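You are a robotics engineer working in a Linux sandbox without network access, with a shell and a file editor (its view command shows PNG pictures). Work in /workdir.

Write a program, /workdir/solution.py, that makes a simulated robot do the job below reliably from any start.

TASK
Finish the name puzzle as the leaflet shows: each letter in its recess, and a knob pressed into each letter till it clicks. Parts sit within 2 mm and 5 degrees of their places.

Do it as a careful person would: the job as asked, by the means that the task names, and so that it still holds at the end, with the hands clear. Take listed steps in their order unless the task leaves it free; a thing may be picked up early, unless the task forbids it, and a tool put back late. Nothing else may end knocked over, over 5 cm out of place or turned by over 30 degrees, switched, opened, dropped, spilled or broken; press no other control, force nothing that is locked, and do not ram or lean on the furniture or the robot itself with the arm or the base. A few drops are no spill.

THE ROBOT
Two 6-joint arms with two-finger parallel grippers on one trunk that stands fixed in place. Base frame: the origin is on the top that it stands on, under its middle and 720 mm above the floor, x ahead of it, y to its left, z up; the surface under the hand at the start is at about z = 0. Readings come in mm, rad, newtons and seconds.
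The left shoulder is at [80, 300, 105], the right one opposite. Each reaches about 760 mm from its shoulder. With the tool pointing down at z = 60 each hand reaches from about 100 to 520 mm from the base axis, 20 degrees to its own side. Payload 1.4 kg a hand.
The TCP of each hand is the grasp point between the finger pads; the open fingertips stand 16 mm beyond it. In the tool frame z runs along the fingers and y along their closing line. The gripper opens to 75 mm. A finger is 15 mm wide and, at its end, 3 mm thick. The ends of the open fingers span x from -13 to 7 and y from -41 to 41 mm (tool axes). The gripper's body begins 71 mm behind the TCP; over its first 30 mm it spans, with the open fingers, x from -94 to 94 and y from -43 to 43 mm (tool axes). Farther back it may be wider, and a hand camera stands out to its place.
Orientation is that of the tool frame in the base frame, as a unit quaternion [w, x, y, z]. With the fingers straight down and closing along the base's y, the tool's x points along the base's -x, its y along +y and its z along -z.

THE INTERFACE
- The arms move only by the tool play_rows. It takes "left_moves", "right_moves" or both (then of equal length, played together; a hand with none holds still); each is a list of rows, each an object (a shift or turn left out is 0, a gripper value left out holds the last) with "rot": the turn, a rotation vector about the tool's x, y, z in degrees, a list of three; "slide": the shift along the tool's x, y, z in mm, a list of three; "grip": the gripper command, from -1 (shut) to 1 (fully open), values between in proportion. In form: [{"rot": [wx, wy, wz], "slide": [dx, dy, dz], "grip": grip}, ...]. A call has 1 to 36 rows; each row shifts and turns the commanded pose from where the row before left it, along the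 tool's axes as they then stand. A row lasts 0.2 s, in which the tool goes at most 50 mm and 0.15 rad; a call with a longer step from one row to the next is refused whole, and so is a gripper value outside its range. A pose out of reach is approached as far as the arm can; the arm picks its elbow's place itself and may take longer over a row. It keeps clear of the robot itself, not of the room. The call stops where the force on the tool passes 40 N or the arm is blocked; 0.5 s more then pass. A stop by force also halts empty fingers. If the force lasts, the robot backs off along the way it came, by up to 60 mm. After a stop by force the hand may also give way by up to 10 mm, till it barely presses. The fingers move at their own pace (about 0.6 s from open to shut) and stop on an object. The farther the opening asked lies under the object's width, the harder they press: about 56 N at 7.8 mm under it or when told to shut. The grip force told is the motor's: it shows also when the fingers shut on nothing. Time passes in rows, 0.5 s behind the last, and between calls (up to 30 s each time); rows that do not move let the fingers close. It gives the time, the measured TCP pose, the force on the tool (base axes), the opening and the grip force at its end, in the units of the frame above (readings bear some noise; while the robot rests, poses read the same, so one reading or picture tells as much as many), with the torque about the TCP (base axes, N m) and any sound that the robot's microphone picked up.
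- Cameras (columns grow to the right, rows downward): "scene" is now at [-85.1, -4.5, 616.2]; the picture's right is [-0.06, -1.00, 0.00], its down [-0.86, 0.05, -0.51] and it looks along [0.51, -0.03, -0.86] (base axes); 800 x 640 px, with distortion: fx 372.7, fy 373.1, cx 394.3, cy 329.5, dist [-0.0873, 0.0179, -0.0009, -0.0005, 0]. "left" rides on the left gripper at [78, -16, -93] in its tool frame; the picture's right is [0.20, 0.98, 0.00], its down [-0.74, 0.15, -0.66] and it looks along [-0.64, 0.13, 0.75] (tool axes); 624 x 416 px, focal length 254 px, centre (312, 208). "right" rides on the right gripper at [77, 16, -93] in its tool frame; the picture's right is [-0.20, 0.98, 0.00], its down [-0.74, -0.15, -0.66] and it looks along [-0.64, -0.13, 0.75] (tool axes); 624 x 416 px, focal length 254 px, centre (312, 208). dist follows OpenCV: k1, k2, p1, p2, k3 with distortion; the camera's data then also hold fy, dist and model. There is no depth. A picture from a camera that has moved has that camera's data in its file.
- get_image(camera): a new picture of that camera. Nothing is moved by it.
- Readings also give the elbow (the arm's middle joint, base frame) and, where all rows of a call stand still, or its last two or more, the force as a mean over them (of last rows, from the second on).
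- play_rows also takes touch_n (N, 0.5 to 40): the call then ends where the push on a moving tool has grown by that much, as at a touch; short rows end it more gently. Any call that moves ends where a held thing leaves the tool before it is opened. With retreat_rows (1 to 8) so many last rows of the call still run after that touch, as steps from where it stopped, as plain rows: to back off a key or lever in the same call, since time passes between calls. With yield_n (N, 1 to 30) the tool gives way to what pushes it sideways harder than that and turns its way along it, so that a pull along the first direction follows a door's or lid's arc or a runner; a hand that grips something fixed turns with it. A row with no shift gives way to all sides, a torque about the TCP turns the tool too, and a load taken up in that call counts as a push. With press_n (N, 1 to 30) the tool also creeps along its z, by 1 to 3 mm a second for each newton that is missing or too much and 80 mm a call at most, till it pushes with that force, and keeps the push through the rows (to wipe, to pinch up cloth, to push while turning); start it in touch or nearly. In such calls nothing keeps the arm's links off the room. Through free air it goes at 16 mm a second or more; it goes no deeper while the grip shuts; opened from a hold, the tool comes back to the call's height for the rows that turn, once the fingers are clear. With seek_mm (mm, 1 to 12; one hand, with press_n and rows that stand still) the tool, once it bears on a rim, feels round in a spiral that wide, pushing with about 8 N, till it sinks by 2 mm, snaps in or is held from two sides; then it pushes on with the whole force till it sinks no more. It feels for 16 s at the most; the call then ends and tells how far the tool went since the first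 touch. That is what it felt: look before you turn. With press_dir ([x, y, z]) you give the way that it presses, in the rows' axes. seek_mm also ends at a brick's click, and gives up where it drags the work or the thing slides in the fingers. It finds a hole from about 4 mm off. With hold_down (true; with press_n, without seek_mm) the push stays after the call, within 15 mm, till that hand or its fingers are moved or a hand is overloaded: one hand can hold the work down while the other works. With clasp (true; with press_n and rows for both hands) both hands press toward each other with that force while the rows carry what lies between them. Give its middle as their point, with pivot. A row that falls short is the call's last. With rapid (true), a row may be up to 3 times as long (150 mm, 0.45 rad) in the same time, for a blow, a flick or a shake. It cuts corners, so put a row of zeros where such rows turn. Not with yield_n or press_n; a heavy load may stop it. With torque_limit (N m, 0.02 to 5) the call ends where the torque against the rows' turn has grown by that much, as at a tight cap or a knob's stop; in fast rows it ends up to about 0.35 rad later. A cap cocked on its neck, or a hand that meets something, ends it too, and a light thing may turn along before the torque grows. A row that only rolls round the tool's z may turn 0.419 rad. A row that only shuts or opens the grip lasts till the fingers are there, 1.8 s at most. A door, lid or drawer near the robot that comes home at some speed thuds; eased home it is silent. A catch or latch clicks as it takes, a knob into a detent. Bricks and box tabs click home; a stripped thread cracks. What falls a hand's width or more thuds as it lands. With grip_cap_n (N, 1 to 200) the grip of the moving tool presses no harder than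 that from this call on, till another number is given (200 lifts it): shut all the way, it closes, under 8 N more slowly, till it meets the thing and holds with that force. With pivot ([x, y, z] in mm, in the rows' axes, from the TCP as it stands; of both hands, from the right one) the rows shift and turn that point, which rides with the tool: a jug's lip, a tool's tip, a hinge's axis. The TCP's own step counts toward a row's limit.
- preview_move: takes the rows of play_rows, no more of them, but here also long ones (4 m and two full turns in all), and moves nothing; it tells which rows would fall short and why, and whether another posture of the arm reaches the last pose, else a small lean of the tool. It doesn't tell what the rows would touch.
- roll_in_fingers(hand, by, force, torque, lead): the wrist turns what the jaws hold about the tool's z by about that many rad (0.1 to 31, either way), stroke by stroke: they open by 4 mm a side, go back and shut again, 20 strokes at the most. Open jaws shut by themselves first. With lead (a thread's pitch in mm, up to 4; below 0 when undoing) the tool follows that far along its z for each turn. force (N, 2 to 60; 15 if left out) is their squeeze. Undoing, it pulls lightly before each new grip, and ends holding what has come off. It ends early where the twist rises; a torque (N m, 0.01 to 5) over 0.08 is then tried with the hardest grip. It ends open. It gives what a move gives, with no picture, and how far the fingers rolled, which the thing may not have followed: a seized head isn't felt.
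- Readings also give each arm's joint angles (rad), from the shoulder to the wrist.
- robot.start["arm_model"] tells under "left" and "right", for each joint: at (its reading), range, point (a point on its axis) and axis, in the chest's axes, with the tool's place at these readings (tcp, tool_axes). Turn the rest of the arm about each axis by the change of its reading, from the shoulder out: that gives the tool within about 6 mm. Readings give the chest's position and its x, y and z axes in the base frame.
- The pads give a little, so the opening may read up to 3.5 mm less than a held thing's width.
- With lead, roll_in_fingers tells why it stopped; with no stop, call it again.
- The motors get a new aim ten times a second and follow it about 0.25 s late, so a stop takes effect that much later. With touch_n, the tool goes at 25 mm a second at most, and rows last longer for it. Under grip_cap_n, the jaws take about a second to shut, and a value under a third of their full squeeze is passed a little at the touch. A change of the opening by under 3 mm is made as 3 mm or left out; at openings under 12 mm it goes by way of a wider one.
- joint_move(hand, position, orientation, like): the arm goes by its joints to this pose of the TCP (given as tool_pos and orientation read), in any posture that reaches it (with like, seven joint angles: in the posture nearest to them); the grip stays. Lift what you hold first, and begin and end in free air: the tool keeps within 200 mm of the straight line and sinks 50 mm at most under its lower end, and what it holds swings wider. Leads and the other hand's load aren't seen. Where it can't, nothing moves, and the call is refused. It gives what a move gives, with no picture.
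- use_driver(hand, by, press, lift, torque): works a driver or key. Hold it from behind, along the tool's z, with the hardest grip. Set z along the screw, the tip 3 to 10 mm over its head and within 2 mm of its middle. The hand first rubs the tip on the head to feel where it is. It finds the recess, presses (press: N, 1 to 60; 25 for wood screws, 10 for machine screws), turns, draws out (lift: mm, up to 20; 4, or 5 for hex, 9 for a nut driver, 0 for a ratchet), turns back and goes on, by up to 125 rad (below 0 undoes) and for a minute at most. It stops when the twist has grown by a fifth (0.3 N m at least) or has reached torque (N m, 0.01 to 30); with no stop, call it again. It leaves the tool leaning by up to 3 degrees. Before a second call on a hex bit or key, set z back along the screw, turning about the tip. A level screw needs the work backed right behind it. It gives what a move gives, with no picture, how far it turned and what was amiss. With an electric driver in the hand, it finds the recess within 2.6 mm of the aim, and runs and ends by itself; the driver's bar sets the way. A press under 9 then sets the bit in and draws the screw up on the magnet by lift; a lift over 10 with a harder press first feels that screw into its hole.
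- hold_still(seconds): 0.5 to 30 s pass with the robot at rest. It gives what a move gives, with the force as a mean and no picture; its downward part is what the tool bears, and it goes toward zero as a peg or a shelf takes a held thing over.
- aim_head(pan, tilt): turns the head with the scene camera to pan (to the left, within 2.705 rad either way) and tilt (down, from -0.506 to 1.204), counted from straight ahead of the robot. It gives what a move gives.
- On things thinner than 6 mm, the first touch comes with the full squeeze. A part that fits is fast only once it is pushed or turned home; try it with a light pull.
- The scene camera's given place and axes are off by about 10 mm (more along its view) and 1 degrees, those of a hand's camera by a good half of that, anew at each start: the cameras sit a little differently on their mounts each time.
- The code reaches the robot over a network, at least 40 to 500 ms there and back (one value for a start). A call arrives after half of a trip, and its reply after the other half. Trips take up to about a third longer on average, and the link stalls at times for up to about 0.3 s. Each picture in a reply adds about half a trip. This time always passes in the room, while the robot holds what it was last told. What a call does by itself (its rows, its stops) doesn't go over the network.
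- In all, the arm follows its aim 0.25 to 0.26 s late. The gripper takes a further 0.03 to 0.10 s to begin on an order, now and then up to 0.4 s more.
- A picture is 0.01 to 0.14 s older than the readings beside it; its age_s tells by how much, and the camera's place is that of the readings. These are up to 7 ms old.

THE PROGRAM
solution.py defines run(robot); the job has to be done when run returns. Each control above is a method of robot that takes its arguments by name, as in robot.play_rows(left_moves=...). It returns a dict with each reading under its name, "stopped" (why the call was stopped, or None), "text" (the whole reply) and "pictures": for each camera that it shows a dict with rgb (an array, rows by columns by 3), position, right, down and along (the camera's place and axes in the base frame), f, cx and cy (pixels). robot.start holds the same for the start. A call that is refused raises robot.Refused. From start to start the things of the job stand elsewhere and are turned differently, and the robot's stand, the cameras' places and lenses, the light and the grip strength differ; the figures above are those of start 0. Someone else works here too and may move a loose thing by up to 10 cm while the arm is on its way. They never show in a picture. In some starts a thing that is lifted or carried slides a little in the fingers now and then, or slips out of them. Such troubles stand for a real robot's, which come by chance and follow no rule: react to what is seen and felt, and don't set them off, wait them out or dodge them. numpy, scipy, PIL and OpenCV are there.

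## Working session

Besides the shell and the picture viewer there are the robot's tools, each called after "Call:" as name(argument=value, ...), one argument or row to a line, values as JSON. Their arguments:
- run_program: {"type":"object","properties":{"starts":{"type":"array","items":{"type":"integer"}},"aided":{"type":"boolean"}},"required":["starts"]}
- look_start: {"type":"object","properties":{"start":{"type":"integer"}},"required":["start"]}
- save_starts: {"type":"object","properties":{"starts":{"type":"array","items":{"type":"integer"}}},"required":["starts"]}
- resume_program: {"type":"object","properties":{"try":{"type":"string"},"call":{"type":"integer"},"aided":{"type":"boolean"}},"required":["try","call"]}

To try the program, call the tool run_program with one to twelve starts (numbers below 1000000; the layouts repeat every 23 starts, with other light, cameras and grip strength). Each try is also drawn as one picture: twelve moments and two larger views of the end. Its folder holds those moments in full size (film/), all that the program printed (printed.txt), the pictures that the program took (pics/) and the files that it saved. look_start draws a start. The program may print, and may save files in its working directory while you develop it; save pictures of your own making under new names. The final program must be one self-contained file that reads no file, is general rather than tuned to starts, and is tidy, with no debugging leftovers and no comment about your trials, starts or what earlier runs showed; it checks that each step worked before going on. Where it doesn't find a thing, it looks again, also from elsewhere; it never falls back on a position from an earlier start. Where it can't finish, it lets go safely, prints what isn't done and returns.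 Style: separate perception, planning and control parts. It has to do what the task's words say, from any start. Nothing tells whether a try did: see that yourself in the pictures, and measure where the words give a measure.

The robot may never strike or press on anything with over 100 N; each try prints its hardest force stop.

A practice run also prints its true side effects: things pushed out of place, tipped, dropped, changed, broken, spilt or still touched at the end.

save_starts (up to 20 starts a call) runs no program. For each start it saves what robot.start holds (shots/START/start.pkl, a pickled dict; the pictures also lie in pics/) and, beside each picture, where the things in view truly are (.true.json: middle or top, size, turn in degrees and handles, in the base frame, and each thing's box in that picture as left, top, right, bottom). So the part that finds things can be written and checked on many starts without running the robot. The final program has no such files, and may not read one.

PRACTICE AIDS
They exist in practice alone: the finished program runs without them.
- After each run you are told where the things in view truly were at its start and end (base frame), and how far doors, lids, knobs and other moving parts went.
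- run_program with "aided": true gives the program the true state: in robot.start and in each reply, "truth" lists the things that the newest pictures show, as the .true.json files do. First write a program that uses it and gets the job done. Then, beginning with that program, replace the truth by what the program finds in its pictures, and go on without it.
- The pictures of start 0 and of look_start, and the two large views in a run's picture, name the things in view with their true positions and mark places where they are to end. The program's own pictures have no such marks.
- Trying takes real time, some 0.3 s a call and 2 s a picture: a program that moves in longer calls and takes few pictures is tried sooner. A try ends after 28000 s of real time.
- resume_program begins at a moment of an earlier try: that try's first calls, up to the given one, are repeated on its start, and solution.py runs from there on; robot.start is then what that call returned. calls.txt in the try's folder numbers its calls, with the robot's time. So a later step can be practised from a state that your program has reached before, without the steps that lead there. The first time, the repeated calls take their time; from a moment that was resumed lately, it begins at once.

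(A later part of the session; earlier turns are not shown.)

```bash
cd /workdir && cat dev/src/70_control.py dev/src/95_dev.py
```

```text
# ======================================================================================
# Control
# ======================================================================================

FIRM_GRIP, LIGHT_GRIP = 50.0, 4.0


class Setback(Exception):
    """A step did not go as planned; what is known has to be checked before another try."""


def require(condition, trouble):
    if not condition:
        raise Setback(trouble)


class Arm:
    """One arm with its hand camera.  Its poses are the true ones, by the calibration."""
    # How far each joint comes to rest behind its command, and its stiffness in N mm per rad.
    FRICTION_LAG = np.array([4.0, 11.0, 10.0, 9.0, 8.0, 7.0]) * 1e-3
    STIFFNESS = np.array([80.0, 80.0, 80.0, 15.0, 12.0, 12.0]) * 1e3

    def __init__(self, robot, hand):
        self.robot, self.hand, self.chain = robot, hand, Chain(hand)
        self.snaps = 0
        self.note(robot.start)
        self.direction = np.zeros(6)
        self.lose_command()
        picture = robot.start["pictures"][hand]
        self.stated_mount = invert(tool_pose(hand, self.readings)) @ stated_pose(picture)
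        self.camera_on_tool = self.stated_mount
        self.lens = Lens(picture)
        self.lens.hide_hand(self.stated_mount, FULL_OPENING, 20)
        self.part = self.held = None  # what the fingers hold, and its pose in the tool's frame

    # ---- state

    def note(self, reply):
        angles, side = reply[self.hand + "_joint angles"], SIDE[self.hand]
        pose = tool_pose(self.hand, np.array([-side * angles[0], angles[1], angles[3], angles[4],
                                              side * (angles[5] - np.pi / 2), side * angles[6]]))
        pose[:3, 3] = reply[self.hand + "_tool_pos"]  # it is read more finely than the joints
        self.readings = solve_joints(self.hand, pose)
        self.opening = reply[self.hand + "_gripper_width"]
        self.snaps += any(sound in str(reply.get("heard")) for sound in ("snap", "click"))
        self.reply = reply  #DEV
        if reply.get("heard"): trace("HEARD", reply["heard"])  #DEV

    @property
    def trend(self):
        return np.tanh((self.command - self.readings) / 0.004)

    @property
    def joints(self):
        return self.readings + self.chain.error(self.readings, self.trend)

    @property
    def tool(self):
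        return self.chain.tool(self.joints)

    @property
    def load(self):
        """Balls that cover what the fingers hold, in the tool's frame."""
        return NO_LOAD if self.part is None else np.c_[carry(self.held, self.part.balls[:, :3]), self.part.balls[:, 3]]

    def picture(self):
        picture = self.robot.get_image(camera=self.hand)["pictures"][self.hand]
        self.readings = solve_joints(self.hand, stated_pose(picture) @ invert(self.stated_mount))
        return picture

    def look(self, margin=3):
        """A new view, in which the hand is marked as hidden with a margin in pixels."""
        picture = self.picture()
        view = View(picture, self.tool @ self.camera_on_tool)
        view.hide_hand(self.camera_on_tool, self.opening, margin)
        trace_view(self, picture, view)  #DEV
        return view

    # ---- commands

    def play(self, rows, **options):
        """Play rows, all of which have to come through."""
        try:
            reply = self.robot.play_rows(**{self.hand + "_moves": rows}, **options)
        except self.robot.Refused as refusal:
            raise Setback(f"a move was refused: {refusal}") from None
        self.note(reply)
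        if reply["stopped"] or any("out of reach" in key for key in reply):
            trace("STOPPED", reply["text"][:900])  #DEV
            self.lose_command()
            raise Setback(f"the {self.hand} arm was stopped: {reply['stopped'] or 'out of reach'}")

    def send(self, commands):
        """Give the joints commands, one a row."""
        poses = tool_pose(self.hand, np.vstack([self.command, commands]))
        rows = [{"slide": step[:3].tolist(), "rot": (step[3:] / DEG).tolist()} for step in untwist(invert(poses[:-1]) @ poses[1:])]
        for first in range(0, len(rows), 36):
            self.play(rows[first:first + 36])
            self.command = commands[min(first + 36, len(rows)) - 1]
        trace_play(self, len(rows))  #DEV

    def lose_command(self):
        self.command, self.command_known = self.readings, False
        self.droop = np.zeros(6)

    def regain_command(self):
        """After a stop the commanded pose is only roughly known; set it anew where the hand is."""
        if not self.command_known:
            pose = tool_pose(self.hand, self.readings)
            x, y, z, w = Rotation.from_matrix(pose[:3, :3]).as_quat().tolist()
            self.command = self.readings
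            try:
                self.note(self.robot.joint_move(hand=self.hand, position=place(pose).tolist(), orientation=[w, x, y, z]))
                self.command_known = True
            except self.robot.Refused:  # the rough command has to do till the hand is in free air
                trace("REFUSED joint_move")  #DEV
                pass

    def grip(self, opening, force=200.0):
        """Open to a width, or shut with a force."""
        if opening < 1 or abs(opening - self.opening) > 1.5:
            self.play([{"grip": float(np.clip(2 * opening / FULL_OPENING - 1, -1, 1))}, {}, {}], grip_cap_n=force)

    def let_go(self, gap):
        """Open the fingers by a gap on each side."""
        self.part = self.held = None
        self.grip(self.opening + 2 + 2 * gap)

    # ---- quick moves, good to some mm

    def move(self, path):
        """Take the true joints along a path, one posture a row.

        The commands lead each joint by its friction and by the droop that the last move showed.
        """
        self.regain_command()
        commands, reached = [], self.joints
        for joints in path:
            moving = np.abs(joints - reached) > 0.0005
            self.direction = np.where(moving, np.sign(joints - reached), self.direction)
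            reached = np.where(moving, joints, reached)
            lead = self.droop + self.FRICTION_LAG * self.direction
            commands.append(reached - self.chain.error(reached, np.tanh(lead / 0.004)) + lead)
        self.send(commands + commands[-1:])
        self.droop = np.clip(self.command - self.readings - self.FRICTION_LAG * self.direction, -0.03, 0.03)

    def travel(self, waypoints):
        """Go through true joint angles, easing into and out of each."""
        path = []
        for start, end in zip(waypoints, waypoints[1:]):
            poses = tool_pose(self.hand, np.linspace(start, end, 21))
            steps = untwist(invert(poses[:-1]) @ poses[1:])
            count = int(20 * max(length(steps[:, :3]).max() / 26, length(steps[:, 3:]).max() / 0.085)) + 2
            shares = np.linspace(0, 1, count + 1)[1:]
            path += [start + (end - start) * (share - 0.4 * np.sin(2 * np.pi * share) / (2 * np.pi)) for share in shares]
        self.droop = np.zeros(6)
        self.move(path)

    def slide(self, goal, step=10.0):
        """Take the tool straight to a pose, so many mm a row."""
        way = untwist(invert(self.tool) @ goal)
        count = int(max(length(way[:3]) / step, length(way[3:]) / 0.06)) + 1
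        path = self.chain.joints_for(between(self.tool, goal, np.linspace(0, 1, count + 1)[1:]))
        require(joint_room(path).min() > -0.06, f"a pose is beyond the {self.hand} arm's reach")
        self.move(np.clip(path, JOINT_LOW + 0.01, JOINT_HIGH - 0.01))

    def rise(self, height):
        self.slide(raised(self.tool, height))

    # ---- fine moves, led by the readings

    def miss(self, goal, point):
        """How far a point of the tool is from where a goal pose has it, in the base's axes."""
        return carry(goal, point) - carry(self.tool, point)

    def steer(self, aim, point, onward):
        """One step of a slow loop that draws the tool to an aim, and moves it on to the next one."""
        frame = shift(point)
        miss = untwist(invert(self.tool @ frame) @ aim @ frame)
        step = frame @ twist(np.r_[np.clip(0.7 * miss[:3], -2.5, 2.5), np.clip(0.5 * miss[3:], -0.01, 0.01)]) @ invert(frame)
        command = solve_joints(self.hand, tool_pose(self.hand, self.command) @ step @ invert(aim) @ onward)
        require(joint_room(command) > 0, f"a pose is beyond the {self.hand} arm's reach")
        self.send(joint_line(self.command, command, 0.05)[1:])

    def guide(self, path, point):
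        """Take the tool closely along a path of poses."""
        for aim, onward in zip(path, path[1:]):
            self.steer(aim, point, onward)
            trace("      guide", self.miss(onward, point), D(invert(self.tool) @ onward)[3:])  #DEV

    def lower(self, goal, point, tolerance, step=1.0, clear=0.0):
        """Come down on a pose till something is in the way, and tell the height that is left.

        Near the height at which the way is no longer clear, the tool goes on only while in line.
        """
        lead = 0.0
        for _ in range(int(-self.miss(goal, point)[2] / step) + 22):
            miss = self.miss(goal, point)
            height, off = -miss[2], length(miss[:2]) / (tolerance + max(-miss[2] - clear - 4, 0) / 5)
            trace("      lower", lead, miss, untwist(invert(self.tool) @ goal)[3:] / DEG)  #DEV
            if lead > 9 or (height < 0.8 and (off < 1 or clear > 0)):
                break
            drop = min(step, max(0.7, height / 2)) * np.clip(2 - off, 0, 1) * (height > 0.8)
            self.steer(raised(goal, height), point, raised(goal, height - drop))
            lead = max(lead + drop - height - self.miss(goal, point)[2], 0)
        return -self.miss(goal, point)[2]

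    def press(self, point, force, snaps):
        """Press down at a point of the tool ever harder, up to a force, till more than so many snaps were heard.

        Each joint is led by what its share of the force bends it.  The force is taken off again.
        """
        command, start = self.command, self.tool
        for _ in np.arange(0, force, 3.0):
            if self.snaps > snaps or length(self.miss(start, point)) > 10:
                break
            lead = -3.0 * self.chain.jacobian(self.joints, point)[:, 2] / self.STIFFNESS
            self.send(joint_line(self.command, self.command + lead, 0.01)[1:])
            trace("      press", self.miss(start, point), self.reply[self.hand + "_contact_force"])  #DEV
        self.send(joint_line(self.command, command, 0.02)[1:])


class Body:
    """Both arms and the head, moving about a work place."""

    def __init__(self, robot):
        self.robot = robot
        self.arms = [Arm(robot, hand) for hand in HANDS]
        self.workplace = None

    def obstacles(self, *without):
        """All that is on the table, but for some parts and what the hands hold."""
        return Obstacles(self.workplace, [*without, *(arm.part for arm in self.arms)])

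    def nearest_arms(self, point):
        """The arms, the one that works best at a point first."""
        return sorted(self.arms, key=lambda arm: abs(length(arm_foot(arm.hand) - point) - 260))

    def travel(self, arm, joints, margin):
        require(joint_room(joints) > 0, f"a pose is beyond the {arm.hand} arm's reach")
        obstacles = self.obstacles()
        waypoints = plan_path(arm.joints, joints, lambda path: obstacles.room_of_all(arm.chain, path, arm.opening, arm.load), margin)
        require(waypoints, f"the {arm.hand} arm has no free path")
        arm.travel(waypoints)

    def park(self, arm):
        if joint_distance(arm.joints, parking_joints(arm.hand)) > 0.15:
            self.travel(arm, parking_joints(arm.hand), 20)

    def go(self, arm, joints, margin=14.0):
        """Take an arm somewhere, with the other one out of its way."""
        for other in self.arms:
            if other is not arm:
                self.park(other)
        self.travel(arm, joints, margin)

    def hover(self, arm, tool, height):
        self.go(arm, arm.chain.joints_for(raised(tool, height)))

    def overview(self, pan):
        """The scene camera's view of the table in a direction."""
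        self.robot.aim_head(pan=float(pan), tilt=1.02)
        picture = self.robot.get_image(camera="scene")["pictures"]["scene"]
        view = View(picture, stated_pose(picture))
        trace_view(None, picture, view)  #DEV
        return view


import pickle, time, zlib  #DEV
np.set_printoptions(precision=2, suppress=True, linewidth=200)  #DEV
LOG = []  #DEV
PLAYS = []  #DEV
NOTES = []  #DEV
def trace(*a): NOTES.append(f"[{len(LOG)}] " + " ".join(f"{x:.2f}" if isinstance(x, float) else str(x) for x in a)); open("trace.txt", "a").write(NOTES[-1] + "\n")  #DEV
def trace_view(arm, picture, view): LOG.append(dict(hand=arm and arm.hand, picture=picture, pose=view.pose, opening=arm and arm.opening, mount=arm and arm.camera_on_tool, tool=arm and arm.tool, time=arm and arm.reply["time_s"]))  #DEV
def trace_save(**k): pickle.dump(dict(views=LOG, plays=PLAYS, **k), open("log.pkl", "wb"))  #DEV
def trace_play(a, n): PLAYS.append(dict(hand=a.hand, n=n, cmd=a.command, q=a.readings, tool=a.tool, f=a.reply[a.hand + "_contact_force"], t=a.reply[a.hand + "_wrist_torque"], time=a.reply["time_s"], note=len(NOTES)))  #DEV
def D(p): return untwist(p) * [1, 1, 1, 57.3, 57.3, 57.3]  #DEV
class Counted:  #DEV
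    def __init__(s, robot, n=0): s.r, s.n, s.start, s.Refused = robot, n, robot.start, robot.Refused  #DEV
    def __getattr__(s, k):  #DEV
        def call(**a):  #DEV
            s.n += 1  #DEV
            return getattr(s.r, k)(**a)  #DEV
        return call  #DEV
def _module():  #DEV
    import sys, types  #DEV
    for n in (__name__, "<run_path>"): m = sys.modules.setdefault(n, types.ModuleType(n)); m.__dict__.update(globals())  #DEV
def checkpoint(job):  #DEV
    _module(); r = job.body.robot; p = pickle.Pickler(open(f"ck{r.n}.pkl", "wb")); p.persistent_id = lambda o: "robot" if o is r else None; p.dump(job); trace("checkpoint", r.n)  #DEV
def restore(robot, path):  #DEV
    _module(); r = Counted(robot, int(path.split("ck")[-1][:-4])); u = pickle.Unpickler(open(path, "rb")); u.persistent_load = lambda _: r; return u.load()  #DEV
```

```bash
cd /workdir && cat dev/src/10_geometry.py dev/src/20_models.py
```

```text
"""Finish the name puzzle: each letter into its recess, then a knob into each letter.

Lengths are in mm and angles in rad.  A pose is a 4 x 4 matrix, in the robot's base frame
unless something else is said; most helpers also take stacks of poses.

The file has five parts: geometry and models, perception, planning, control, and the job.
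"""
import itertools
from collections import Counter
from dataclasses import dataclass, replace

import cv2
import numpy as np
from scipy.ndimage import map_coordinates
from scipy.optimize import least_squares
from scipy.spatial.transform import Rotation

# ======================================================================================
# Geometry
# ======================================================================================

X, Y, Z = np.eye(3)
DEG = np.pi / 180
invert = np.linalg.inv


def length(vectors):
    return np.linalg.norm(vectors, axis=-1)


def unit(vectors):
    return vectors / np.maximum(length(vectors), 1e-12)[..., None]


def shift(offset):
    """The pose that only shifts."""
    offset = np.asarray(offset, float)
    result = np.tile(np.eye(4), offset.shape[:-1] + (1, 1))
    result[..., :3, 3] = offset
    return result


def turn(axis, angle):
    """The pose that only turns about a unit axis."""
    cross = np.zeros((4, 4))
    cross[:3, :3] = np.cross(np.eye(3), axis)
    angle = np.asarray(angle, float)[..., None, None]
    return np.eye(4) + np.sin(angle) * cross + (1 - np.cos(angle)) * (cross @ cross)


def twist(vector):
    """The pose of a shift and a rotation vector."""
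    vector = np.asarray(vector, float)
    return shift(vector[:3]) @ turn(unit(vector[3:]), length(vector[3:]))


def untwist(pose):
    """The shift and the rotation vector of a pose."""
    return np.concatenate([pose[..., :3, 3], Rotation.from_matrix(pose[..., :3, :3]).as_rotvec()], axis=-1)


def carry(pose, points):
    """Points given in a pose's frame, in the frame around it."""
    points = np.asarray(points, float)
    if pose.ndim == 2:
        return points @ pose[:3, :3].T + pose[:3, 3]
    if points.ndim == 1:
        return pose[..., :3, :3] @ points + pose[..., :3, 3]
    return points @ np.swapaxes(pose[..., :3, :3], -1, -2) + pose[..., None, :3, 3]


def place(pose):
    return pose[..., :3, 3]


def heading(pose):
    return np.arctan2(pose[..., 1, 0], pose[..., 0, 0])


def raised(pose, height):
    return shift(height * Z) @ pose


def at_height(points, z):
    """Points of a plane, given a third coordinate."""
    points = np.asarray(points, float)
    return np.concatenate([points[..., :2], np.broadcast_to(z, points.shape[:-1])[..., None]], axis=-1)


def between(start, end, shares):
    """Poses on the straight way from one pose to another."""
    step = untwist(invert(start) @ end)
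    return start @ shift(np.multiply.outer(shares, step[:3])) @ turn(unit(step[3:]), np.multiply(shares, length(step[3:])))


def rectangle(left, right, near, far):
    return np.array([(left, near), (right, near), (right, far), (left, far)], float)


def circle(count):
    angles = np.arange(count) * 2 * np.pi / count
    return np.stack([np.cos(angles), np.sin(angles)], axis=1)


def sides(polygon):
    """Directions, outward normals and lengths of an anticlockwise polygon's sides."""
    steps = np.roll(polygon, -1, axis=0) - polygon
    along = unit(steps)
    return along, along[:, ::-1] * [1, -1], length(steps)


def grown(polygon, margin):
    normals = sides(polygon)[1]
    before = np.roll(normals, 1, axis=0)
    return polygon + margin * (normals + before) / (1 + (normals * before).sum(1))[:, None]


def along_sides(polygon, spacing, from_corner):
    """Points along a polygon, off its corners, with their sides' directions and normals."""
    rows = []
    for corner, along, normal, size in zip(polygon, *sides(polygon)):
        count = max(1, int((size - 2 * from_corner) / spacing) + 1)
        for distance in size / 2 + spacing * (np.arange(count) - (count - 1) / 2):
            rows.append((corner + distance * along, along, normal))
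    return np.moveaxis(np.array(rows), 1, 0)


def hull(points):
    return cv2.convexHull(np.asarray(points, np.float32))[:, 0]


def depth_in(polygon, points):
    """How far points lie inside a polygon; below zero outside."""
    outline = polygon.astype(np.float32)
    return np.array([cv2.pointPolygonTest(outline, (float(p[0]), float(p[1])), True) for p in points])


# ======================================================================================
# Models: the robot
# ======================================================================================

HANDS = ("left", "right")
SIDE = {"left": 1.0, "right": -1.0}
FINGERS_DOWN = np.diag([-1.0, 1.0, -1.0, 1.0])
FULL_OPENING = 75.0
FINGER_END = 16.0

# Joints: yaw, shoulder, elbow, wrist pitch, wrist side, roll.
JOINT_LOW = np.array([-2.5, -1.536, 0.035, -1.536, -1.536, -2.059])
JOINT_HIGH = np.array([2.5, 2.059, 3.054, 1.536, 1.536, 2.059])
SHOULDER = np.array([20.0, 0.0, 105.0])
UPPER_ARM = 264.0
FOREARM = np.array([245.0, 0.0, 60.0])
FOOT_PLATE = rectangle(-36, 36, -100, 100)
WRIST_LINK = 74.0
WRIST_TO_TCP = np.array([44.0, 0.0, 166.3])

# A finger in the tool frame, with y counted outward from its pad.
FINGER_OUTER_EDGE = np.array([(7.26, 2.56, 16.12), (7.32, 7.42, -11.38), (7.65, 25.4, -55.44)])
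FINGER_PAD_EDGE = np.array([(6.54, 0.1, 16.03), (-4.75, -0.09, 15.59), (-53.73, 1.53, -41.0)])
FINGER_BALLS = np.array(
    [(x, 1.3, 14.7, 1.3) for x in (5.6, 1.0, -3.8)]
    + [(x, y, z, y) for xs, y, z in (((5, -2, -8), 1.9, 10), ((4.5, -4, -12), 2.5, 4), ((4, -7, -18), 3.3, -4),
                                     ((3, -11, -26), 4.5, -14), ((0, -18, -36), 7.5, -28), ((-3, -30, -58), 11, -44),
                                     ((-5, -45, -84), 13, -60)) for x in xs])


def arm_foot(hand):
    return np.array([60.0, 300.0 * SIDE[hand], 0.0])


def link_poses(hand, joints):
    """Poses of the upper arm, the forearm, the wrist and the tool."""
    yaw, shoulder, elbow, pitch, side, roll = np.moveaxis(joints, -1, 0)
    upper = shift(arm_foot(hand)) @ turn(Z, yaw) @ shift(SHOULDER) @ turn(Y, shoulder)
    fore = upper @ shift(UPPER_ARM * Z) @ turn(Y, elbow - np.pi / 2)
    wrist = fore @ shift(FOREARM) @ turn(Y, pitch - np.pi / 2) @ shift(-WRIST_LINK * Z)
    return upper, fore, wrist, wrist @ turn(X, side) @ turn(Z, roll) @ FINGERS_DOWN @ shift(WRIST_TO_TCP)


def tool_pose(hand, joints):
    return link_poses(hand, joints)[3]


def solve_joints(hand, tool):
    """Joint angles for a tool pose, whatever the joints' ranges; NaN beyond the arm's length."""
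    x, y, z = np.moveaxis(carry(tool, -WRIST_TO_TCP) - arm_foot(hand), -1, 0)
    yaw = np.arctan2(y, x)
    rest = turn(Z, -yaw) @ tool @ FINGERS_DOWN
    side = -np.arcsin(np.clip(rest[..., 1, 2], -1, 1))
    lean = np.arctan2(rest[..., 0, 2], rest[..., 2, 2])
    roll = np.arctan2(rest[..., 1, 0], rest[..., 1, 1])
    out = np.hypot(x, y) - SHOULDER[0] + WRIST_LINK * np.sin(lean)
    up = z - SHOULDER[2] + WRIST_LINK * np.cos(lean)
    span = np.hypot(out, up)
    cosine = (UPPER_ARM ** 2 + span ** 2 - length(FOREARM) ** 2) / (2 * UPPER_ARM * span)
    shoulder = np.arctan2(out, up) - np.arccos(np.where(np.abs(cosine) < 0.99, cosine, np.nan))
    slope = np.arctan2(FOREARM[2], FOREARM[0]) - np.arctan2(up - UPPER_ARM * np.cos(shoulder),
                                                            out - UPPER_ARM * np.sin(shoulder))
    return np.stack([yaw, shoulder, slope - shoulder + np.pi / 2, lean - slope + np.pi / 2, side, roll], axis=-1)


def joint_room(joints):
    """The least angle left to the end of a joint's range."""
    return np.nan_to_num(np.minimum(joints - JOINT_LOW, JOINT_HIGH - joints).min(axis=-1), nan=-1.0)


class Chain:
    """An arm's true kinematics, with the errors of its joint readings.

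    Its terms are each joint's offset, gain and play, and the offsets of its foot and its tool.
    """
    MIDDLE = np.array([0.0, 0.2, 1.8, 1.1, 0.0, 0.0])
    USUAL = np.array([np.zeros(6), np.zeros(6), np.array([-3.1, -0.5, 0, -0.2, -0.7, -1.0]) * 1e-3,
                      (2.0, 0, -0.8, 0, -0.014, 0), (-1.1, 0, -1.5, 0, 0, 0)])
    SPREAD = np.array([np.full(6, 0.03), np.full(6, 0.003), np.full(6, 0.0006),
                       (7.0, 7.0, 1.3, 0.006, 0.006, 0.001), (0.6, 0.6, 0.8, 0.003, 0.003, 0.003)])

    def __init__(self, hand):
        self.hand = hand
        self.set_terms(self.USUAL)

    def set_terms(self, terms):
        self.offset, self.gain, self.play = terms[:3]
        self.foot = shift(arm_foot(self.hand)) @ twist(terms[3]) @ shift(-arm_foot(self.hand))
        self.tool_offset = twist(terms[4])

    def error(self, joints, trend):
        """What to add to joint readings; trend is the way that each joint last moved."""
        return self.offset + self.gain * (joints - self.MIDDLE) + self.play * trend

    def links(self, joints):
        upper, fore, wrist, tool = link_poses(self.hand, joints)
        return [self.foot @ link for link in (upper, fore, wrist, tool @ self.tool_offset)]

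    def tool(self, joints):
        return self.foot @ tool_pose(self.hand, joints) @ self.tool_offset

    def jacobian(self, joints, point):
        """How a point of the tool moves with each joint, one row for each."""
        places = carry(self.tool(joints + np.vstack([np.zeros(6), 1e-5 * np.eye(6)])), point)
        return (places[1:] - places[0]) / 1e-5

    def joints_for(self, tool):
        return solve_joints(self.hand, invert(self.foot) @ tool @ invert(self.tool_offset))


def finger_points(points, side, opening):
    """Points of the finger on one side, in the tool frame."""
    return points[:, :3] * [1, side, 1] + side * opening / 2 * Y


def finger_balls(opening):
    """Balls (x, y, z, radius) that cover both fingers, in the tool frame."""
    return np.vstack([np.c_[finger_points(FINGER_BALLS, side, opening), FINGER_BALLS[:, 3]] for side in (-1, 1)])


def body_balls(hand):
    """Balls that cover the gripper's body and its camera, in the tool frame."""
    side = SIDE[hand]
    return np.array([(x, y, -79, 11) for x in (0, -44, -84) for y in (-35, 0, 35)]
                    + [(-44, 0, z, 32) for z in (-105, -135, -166)]
                    + [(-78, 0, -100, 16), (84, -16 * side, -102, 24), (45, -8 * side, -112, 9), (15, 0, -116, 9)], float)


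NO_LOAD = np.zeros((0, 4))
WRIST_BALLS = np.array([(0, 0, WRIST_LINK, 42), (52, 0, 0, 42), (62, 0, 15, 40)], float)
FOREARM_BALLS = np.array([(0, 0, 0, 55), (80, 0, 30, 45), (165, 0, 45, 42)], float)

# ======================================================================================
# Models: the puzzle and its work place
# ======================================================================================

# A letter's frame lies in the middle of its underside, x along the name and y up the letter.
NAME = "HAZEL"
OUTLINES = {name: np.array(points, float) for name, points in {
    "H": [(-23, -28), (-8, -28), (-8, -7.6), (8, -7.6), (8, -28), (23, -28), (23, 28), (8, 28), (8, 7.6), (-8, 7.6),
          (-8, 28), (-23, 28)],
    "A": [(-26, -28), (-10.6, -28), (-7.4, -17.6), (7.4, -17.6), (10.6, -28), (26, -28), (9, 28), (-9, 28)],
    "Z": [(-22, -28), (22, -28), (22, -14), (-2, -14), (22, 14.8), (22, 28), (-22, 28), (-22, 14), (2, 14), (-22, -14.8)],
    "E": [(-21, -28), (21, -28), (21, -14.8), (-6, -14.8), (-6, -6.6), (15, -6.6), (15, 6.6), (-6, 6.6), (-6, 14.8),
          (21, 14.8), (21, 28), (-21, 28)],
    "L": [(-20, -28), (20, -28), (20, -12.8), (-4, -12.8), (-4, 28), (-20, 28)]}.items()}
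HOLES = {"H": (0.0, 0.0), "A": (0.0, 15.1), "Z": (0.0, 0.0), "E": (-11.0, 0.0), "L": (-12.0, -8.4)}
LETTER_THICKNESS = 15.0
# Range of hue, and the saturations from which a colour begins to count and counts fully.
COLOURS = {"H": (338, 372, 0.35, 0.55), "A": (12, 40, 0.13, 0.27), "Z": (40, 66, 0.45, 0.65),
           "E": (85, 165, 0.18, 0.34), "L": (205, 242, 0.38, 0.55)}

# The base's frame lies in the middle of its top, with its axes like those of a seated letter.
RECESS_PLACES = {"H": -128.0, "A": -61.0, "Z": 5.0, "E": 69.0, "L": 131.0}
RECESS_DEPTH = 4.25
RECESS_RIM = 0.95
RECESS_CHAMFER = 0.55
BASE_TOP = 18.0
BASE_OUTLINE = rectangle(-175, 175, -46, 46)
BOARD_TOP = 6.0
BOARD_OUTLINE = rectangle(-420, 420, -140, 100)
STOP_TOP = 16.0
STOPS_OUTLINE = rectangle(-181, 181, -52, 52)
STAND_PLACES = np.array([(-375, -50), (-375, -5), (-375, 40), (375, -25), (375, 20)], float)
STAND_OUTLINE = rectangle(-9, 9, -9, 9)
# A higher table, the shelf, overhangs the board; the leaflet leans back on it.
SHELF_FRONT, SHELF_UNDERSIDE, SHELF_TOP = 105.0, 104.0, 140.0
LEAFLET_LEAN = 36 * DEG

# A knob's frame lies in the middle of its head, with z toward the peg.  Profile: (z, radius).
KNOB_PROFILE = np.array([(-6.45, 3.9), (-5.6, 5.5), (-4.4, 6.3), (-3.3, 6.55), (2.6, 6.55), (4.2, 5.95), (6.0, 4.35),
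                         (7.3, 4.05), (9.5, 4.45), (13.65, 5.35), (13.65, 2.85), (20.5, 2.8), (21.5, 2.2)])
HEAD_RADIUS = 6.5
KNOB_MIDDLE = 7.0 * Z
KNOB_SHOULDER = 13.65
KNOB_TIP = 21.5
KNOB_DROOP = 7 * DEG
PEG_LENGTH = KNOB_TIP - KNOB_SHOULDER


def seat_pose(base, name):
    """The pose of a letter that lies in its recess."""
    return base @ shift([RECESS_PLACES[name], 0, -RECESS_DEPTH])


def lying_knob(head, direction, droop=KNOB_DROOP):
    """The pose of a knob whose peg points in a direction of the table and droops."""
    return shift(head) @ turn(Z, direction) @ turn(Y, np.pi / 2 + np.asarray(droop))


def standing_knob(mouth):
    """The pose of a knob that stands in a hole, from the pose of the hole's mouth."""
    return mouth @ FINGERS_DOWN @ shift(-KNOB_SHOULDER * Z)


def swing_of(held):
    """How far a held knob's peg points from the tool's z toward its x."""
    return np.arctan2(held[..., 0, 2], held[..., 2, 2])


@dataclass(eq=False)
class Knob:
    """A knob, and how clearly it was last seen."""
    pose: np.ndarray
    clarity: float = 1.0
    name = "knob"
    shell = np.vstack([at_height(circle(12) * radius, z) for z, radius in KNOB_PROFILE])
    balls = np.array([(0, 0, 0, 6.5), (0, 0, 10.5, 5), (0, 0, 18.5, 3)], float)

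    @property
    def middle(self):
        return carry(self.pose, KNOB_MIDDLE)

    def solids(self):
        """Outlines on the table, each with the heights of its bottom and its top."""
        shell = carry(self.pose, self.shell)
        return [(hull(shell[:, :2]), shell[:, 2].min(), shell[:, 2].max())]


@dataclass(eq=False)
class Letter:
    """A letter; it has no pose while its place is unknown."""
    name: str
    pose: np.ndarray = None
    clarity: float = 0.0
    seated: bool = False
    has_knob: bool = False

    @property
    def middle(self):
        return carry(self.pose, LETTER_THICKNESS / 2 * Z)

    @property
    def mouth(self):
        return self.pose @ shift([*HOLES[self.name], LETTER_THICKNESS])

    @property
    def shell(self):
        return np.vstack([at_height(OUTLINES[self.name], z) for z in (0, LETTER_THICKNESS)])

    @property
    def balls(self):
        points = along_sides(grown(OUTLINES[self.name], -2), 10, 0)[0]
        return np.c_[at_height(points, 2.0), np.full(len(points), 2.0)]

    def solids(self):
        shell = carry(self.pose, self.shell)
        own = [(face[:, :2], shell[:, 2].min(), shell[:, 2].max()) for face in np.split(shell, 2)]
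        return own + (Knob(standing_knob(self.mouth)).solids() if self.has_knob else [])


class Workplace:
    """What is known of the table: the base, the letters, the loose knobs, and other things that lie about."""

    def __init__(self, base):
        self.base = base
        self.letters = {name: Letter(name) for name in NAME}
        self.knobs = []
        self.clutter = []

    @property
    def parts(self):
        return [letter for letter in self.letters.values() if letter.pose is not None] + self.knobs

    @property
    def stands(self):
        """The mouths of the holes in the stands that are meant for the knobs."""
        return self.base @ shift(at_height(STAND_PLACES, STOP_TOP - BASE_TOP))

    def forget(self, part):
        if part in self.knobs:
            self.knobs.remove(part)
        elif isinstance(part, Letter):
            part.pose, part.clarity, part.seated = None, 0.0, False

    def is_all_known(self):
        letters = self.letters.values()
        knobs = sum(letter.has_knob for letter in letters) + sum(knob.clarity > 0.5 for knob in self.knobs)
        return all(letter.pose is not None for letter in letters) and knobs >= len(NAME)

    def on_table(self, outline):
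        """An outline of the base's frame in the table's coordinates."""
        return carry(self.base, at_height(outline, 0))[..., :2]

    def floor(self, points, margin=0.0):
        """The height of what lies under points: the table, the board, a stop or the base."""
        local = carry(invert(self.base), at_height(points, BASE_TOP))[..., :2]
        levels = ((BOARD_OUTLINE, BOARD_TOP), (STOPS_OUTLINE, STOP_TOP), (BASE_OUTLINE, BASE_TOP))
        return np.max([top * np.all((local > outline[0] - margin) & (local < outline[2] + margin), axis=-1)
                       for outline, top in levels], axis=0)

    def in_work_area(self, points):
        local = carry(invert(self.base), points)
        return (np.abs(local[..., 0]) < 600) & (local[..., 1] > -290) & (local[..., 1] < 190)
```

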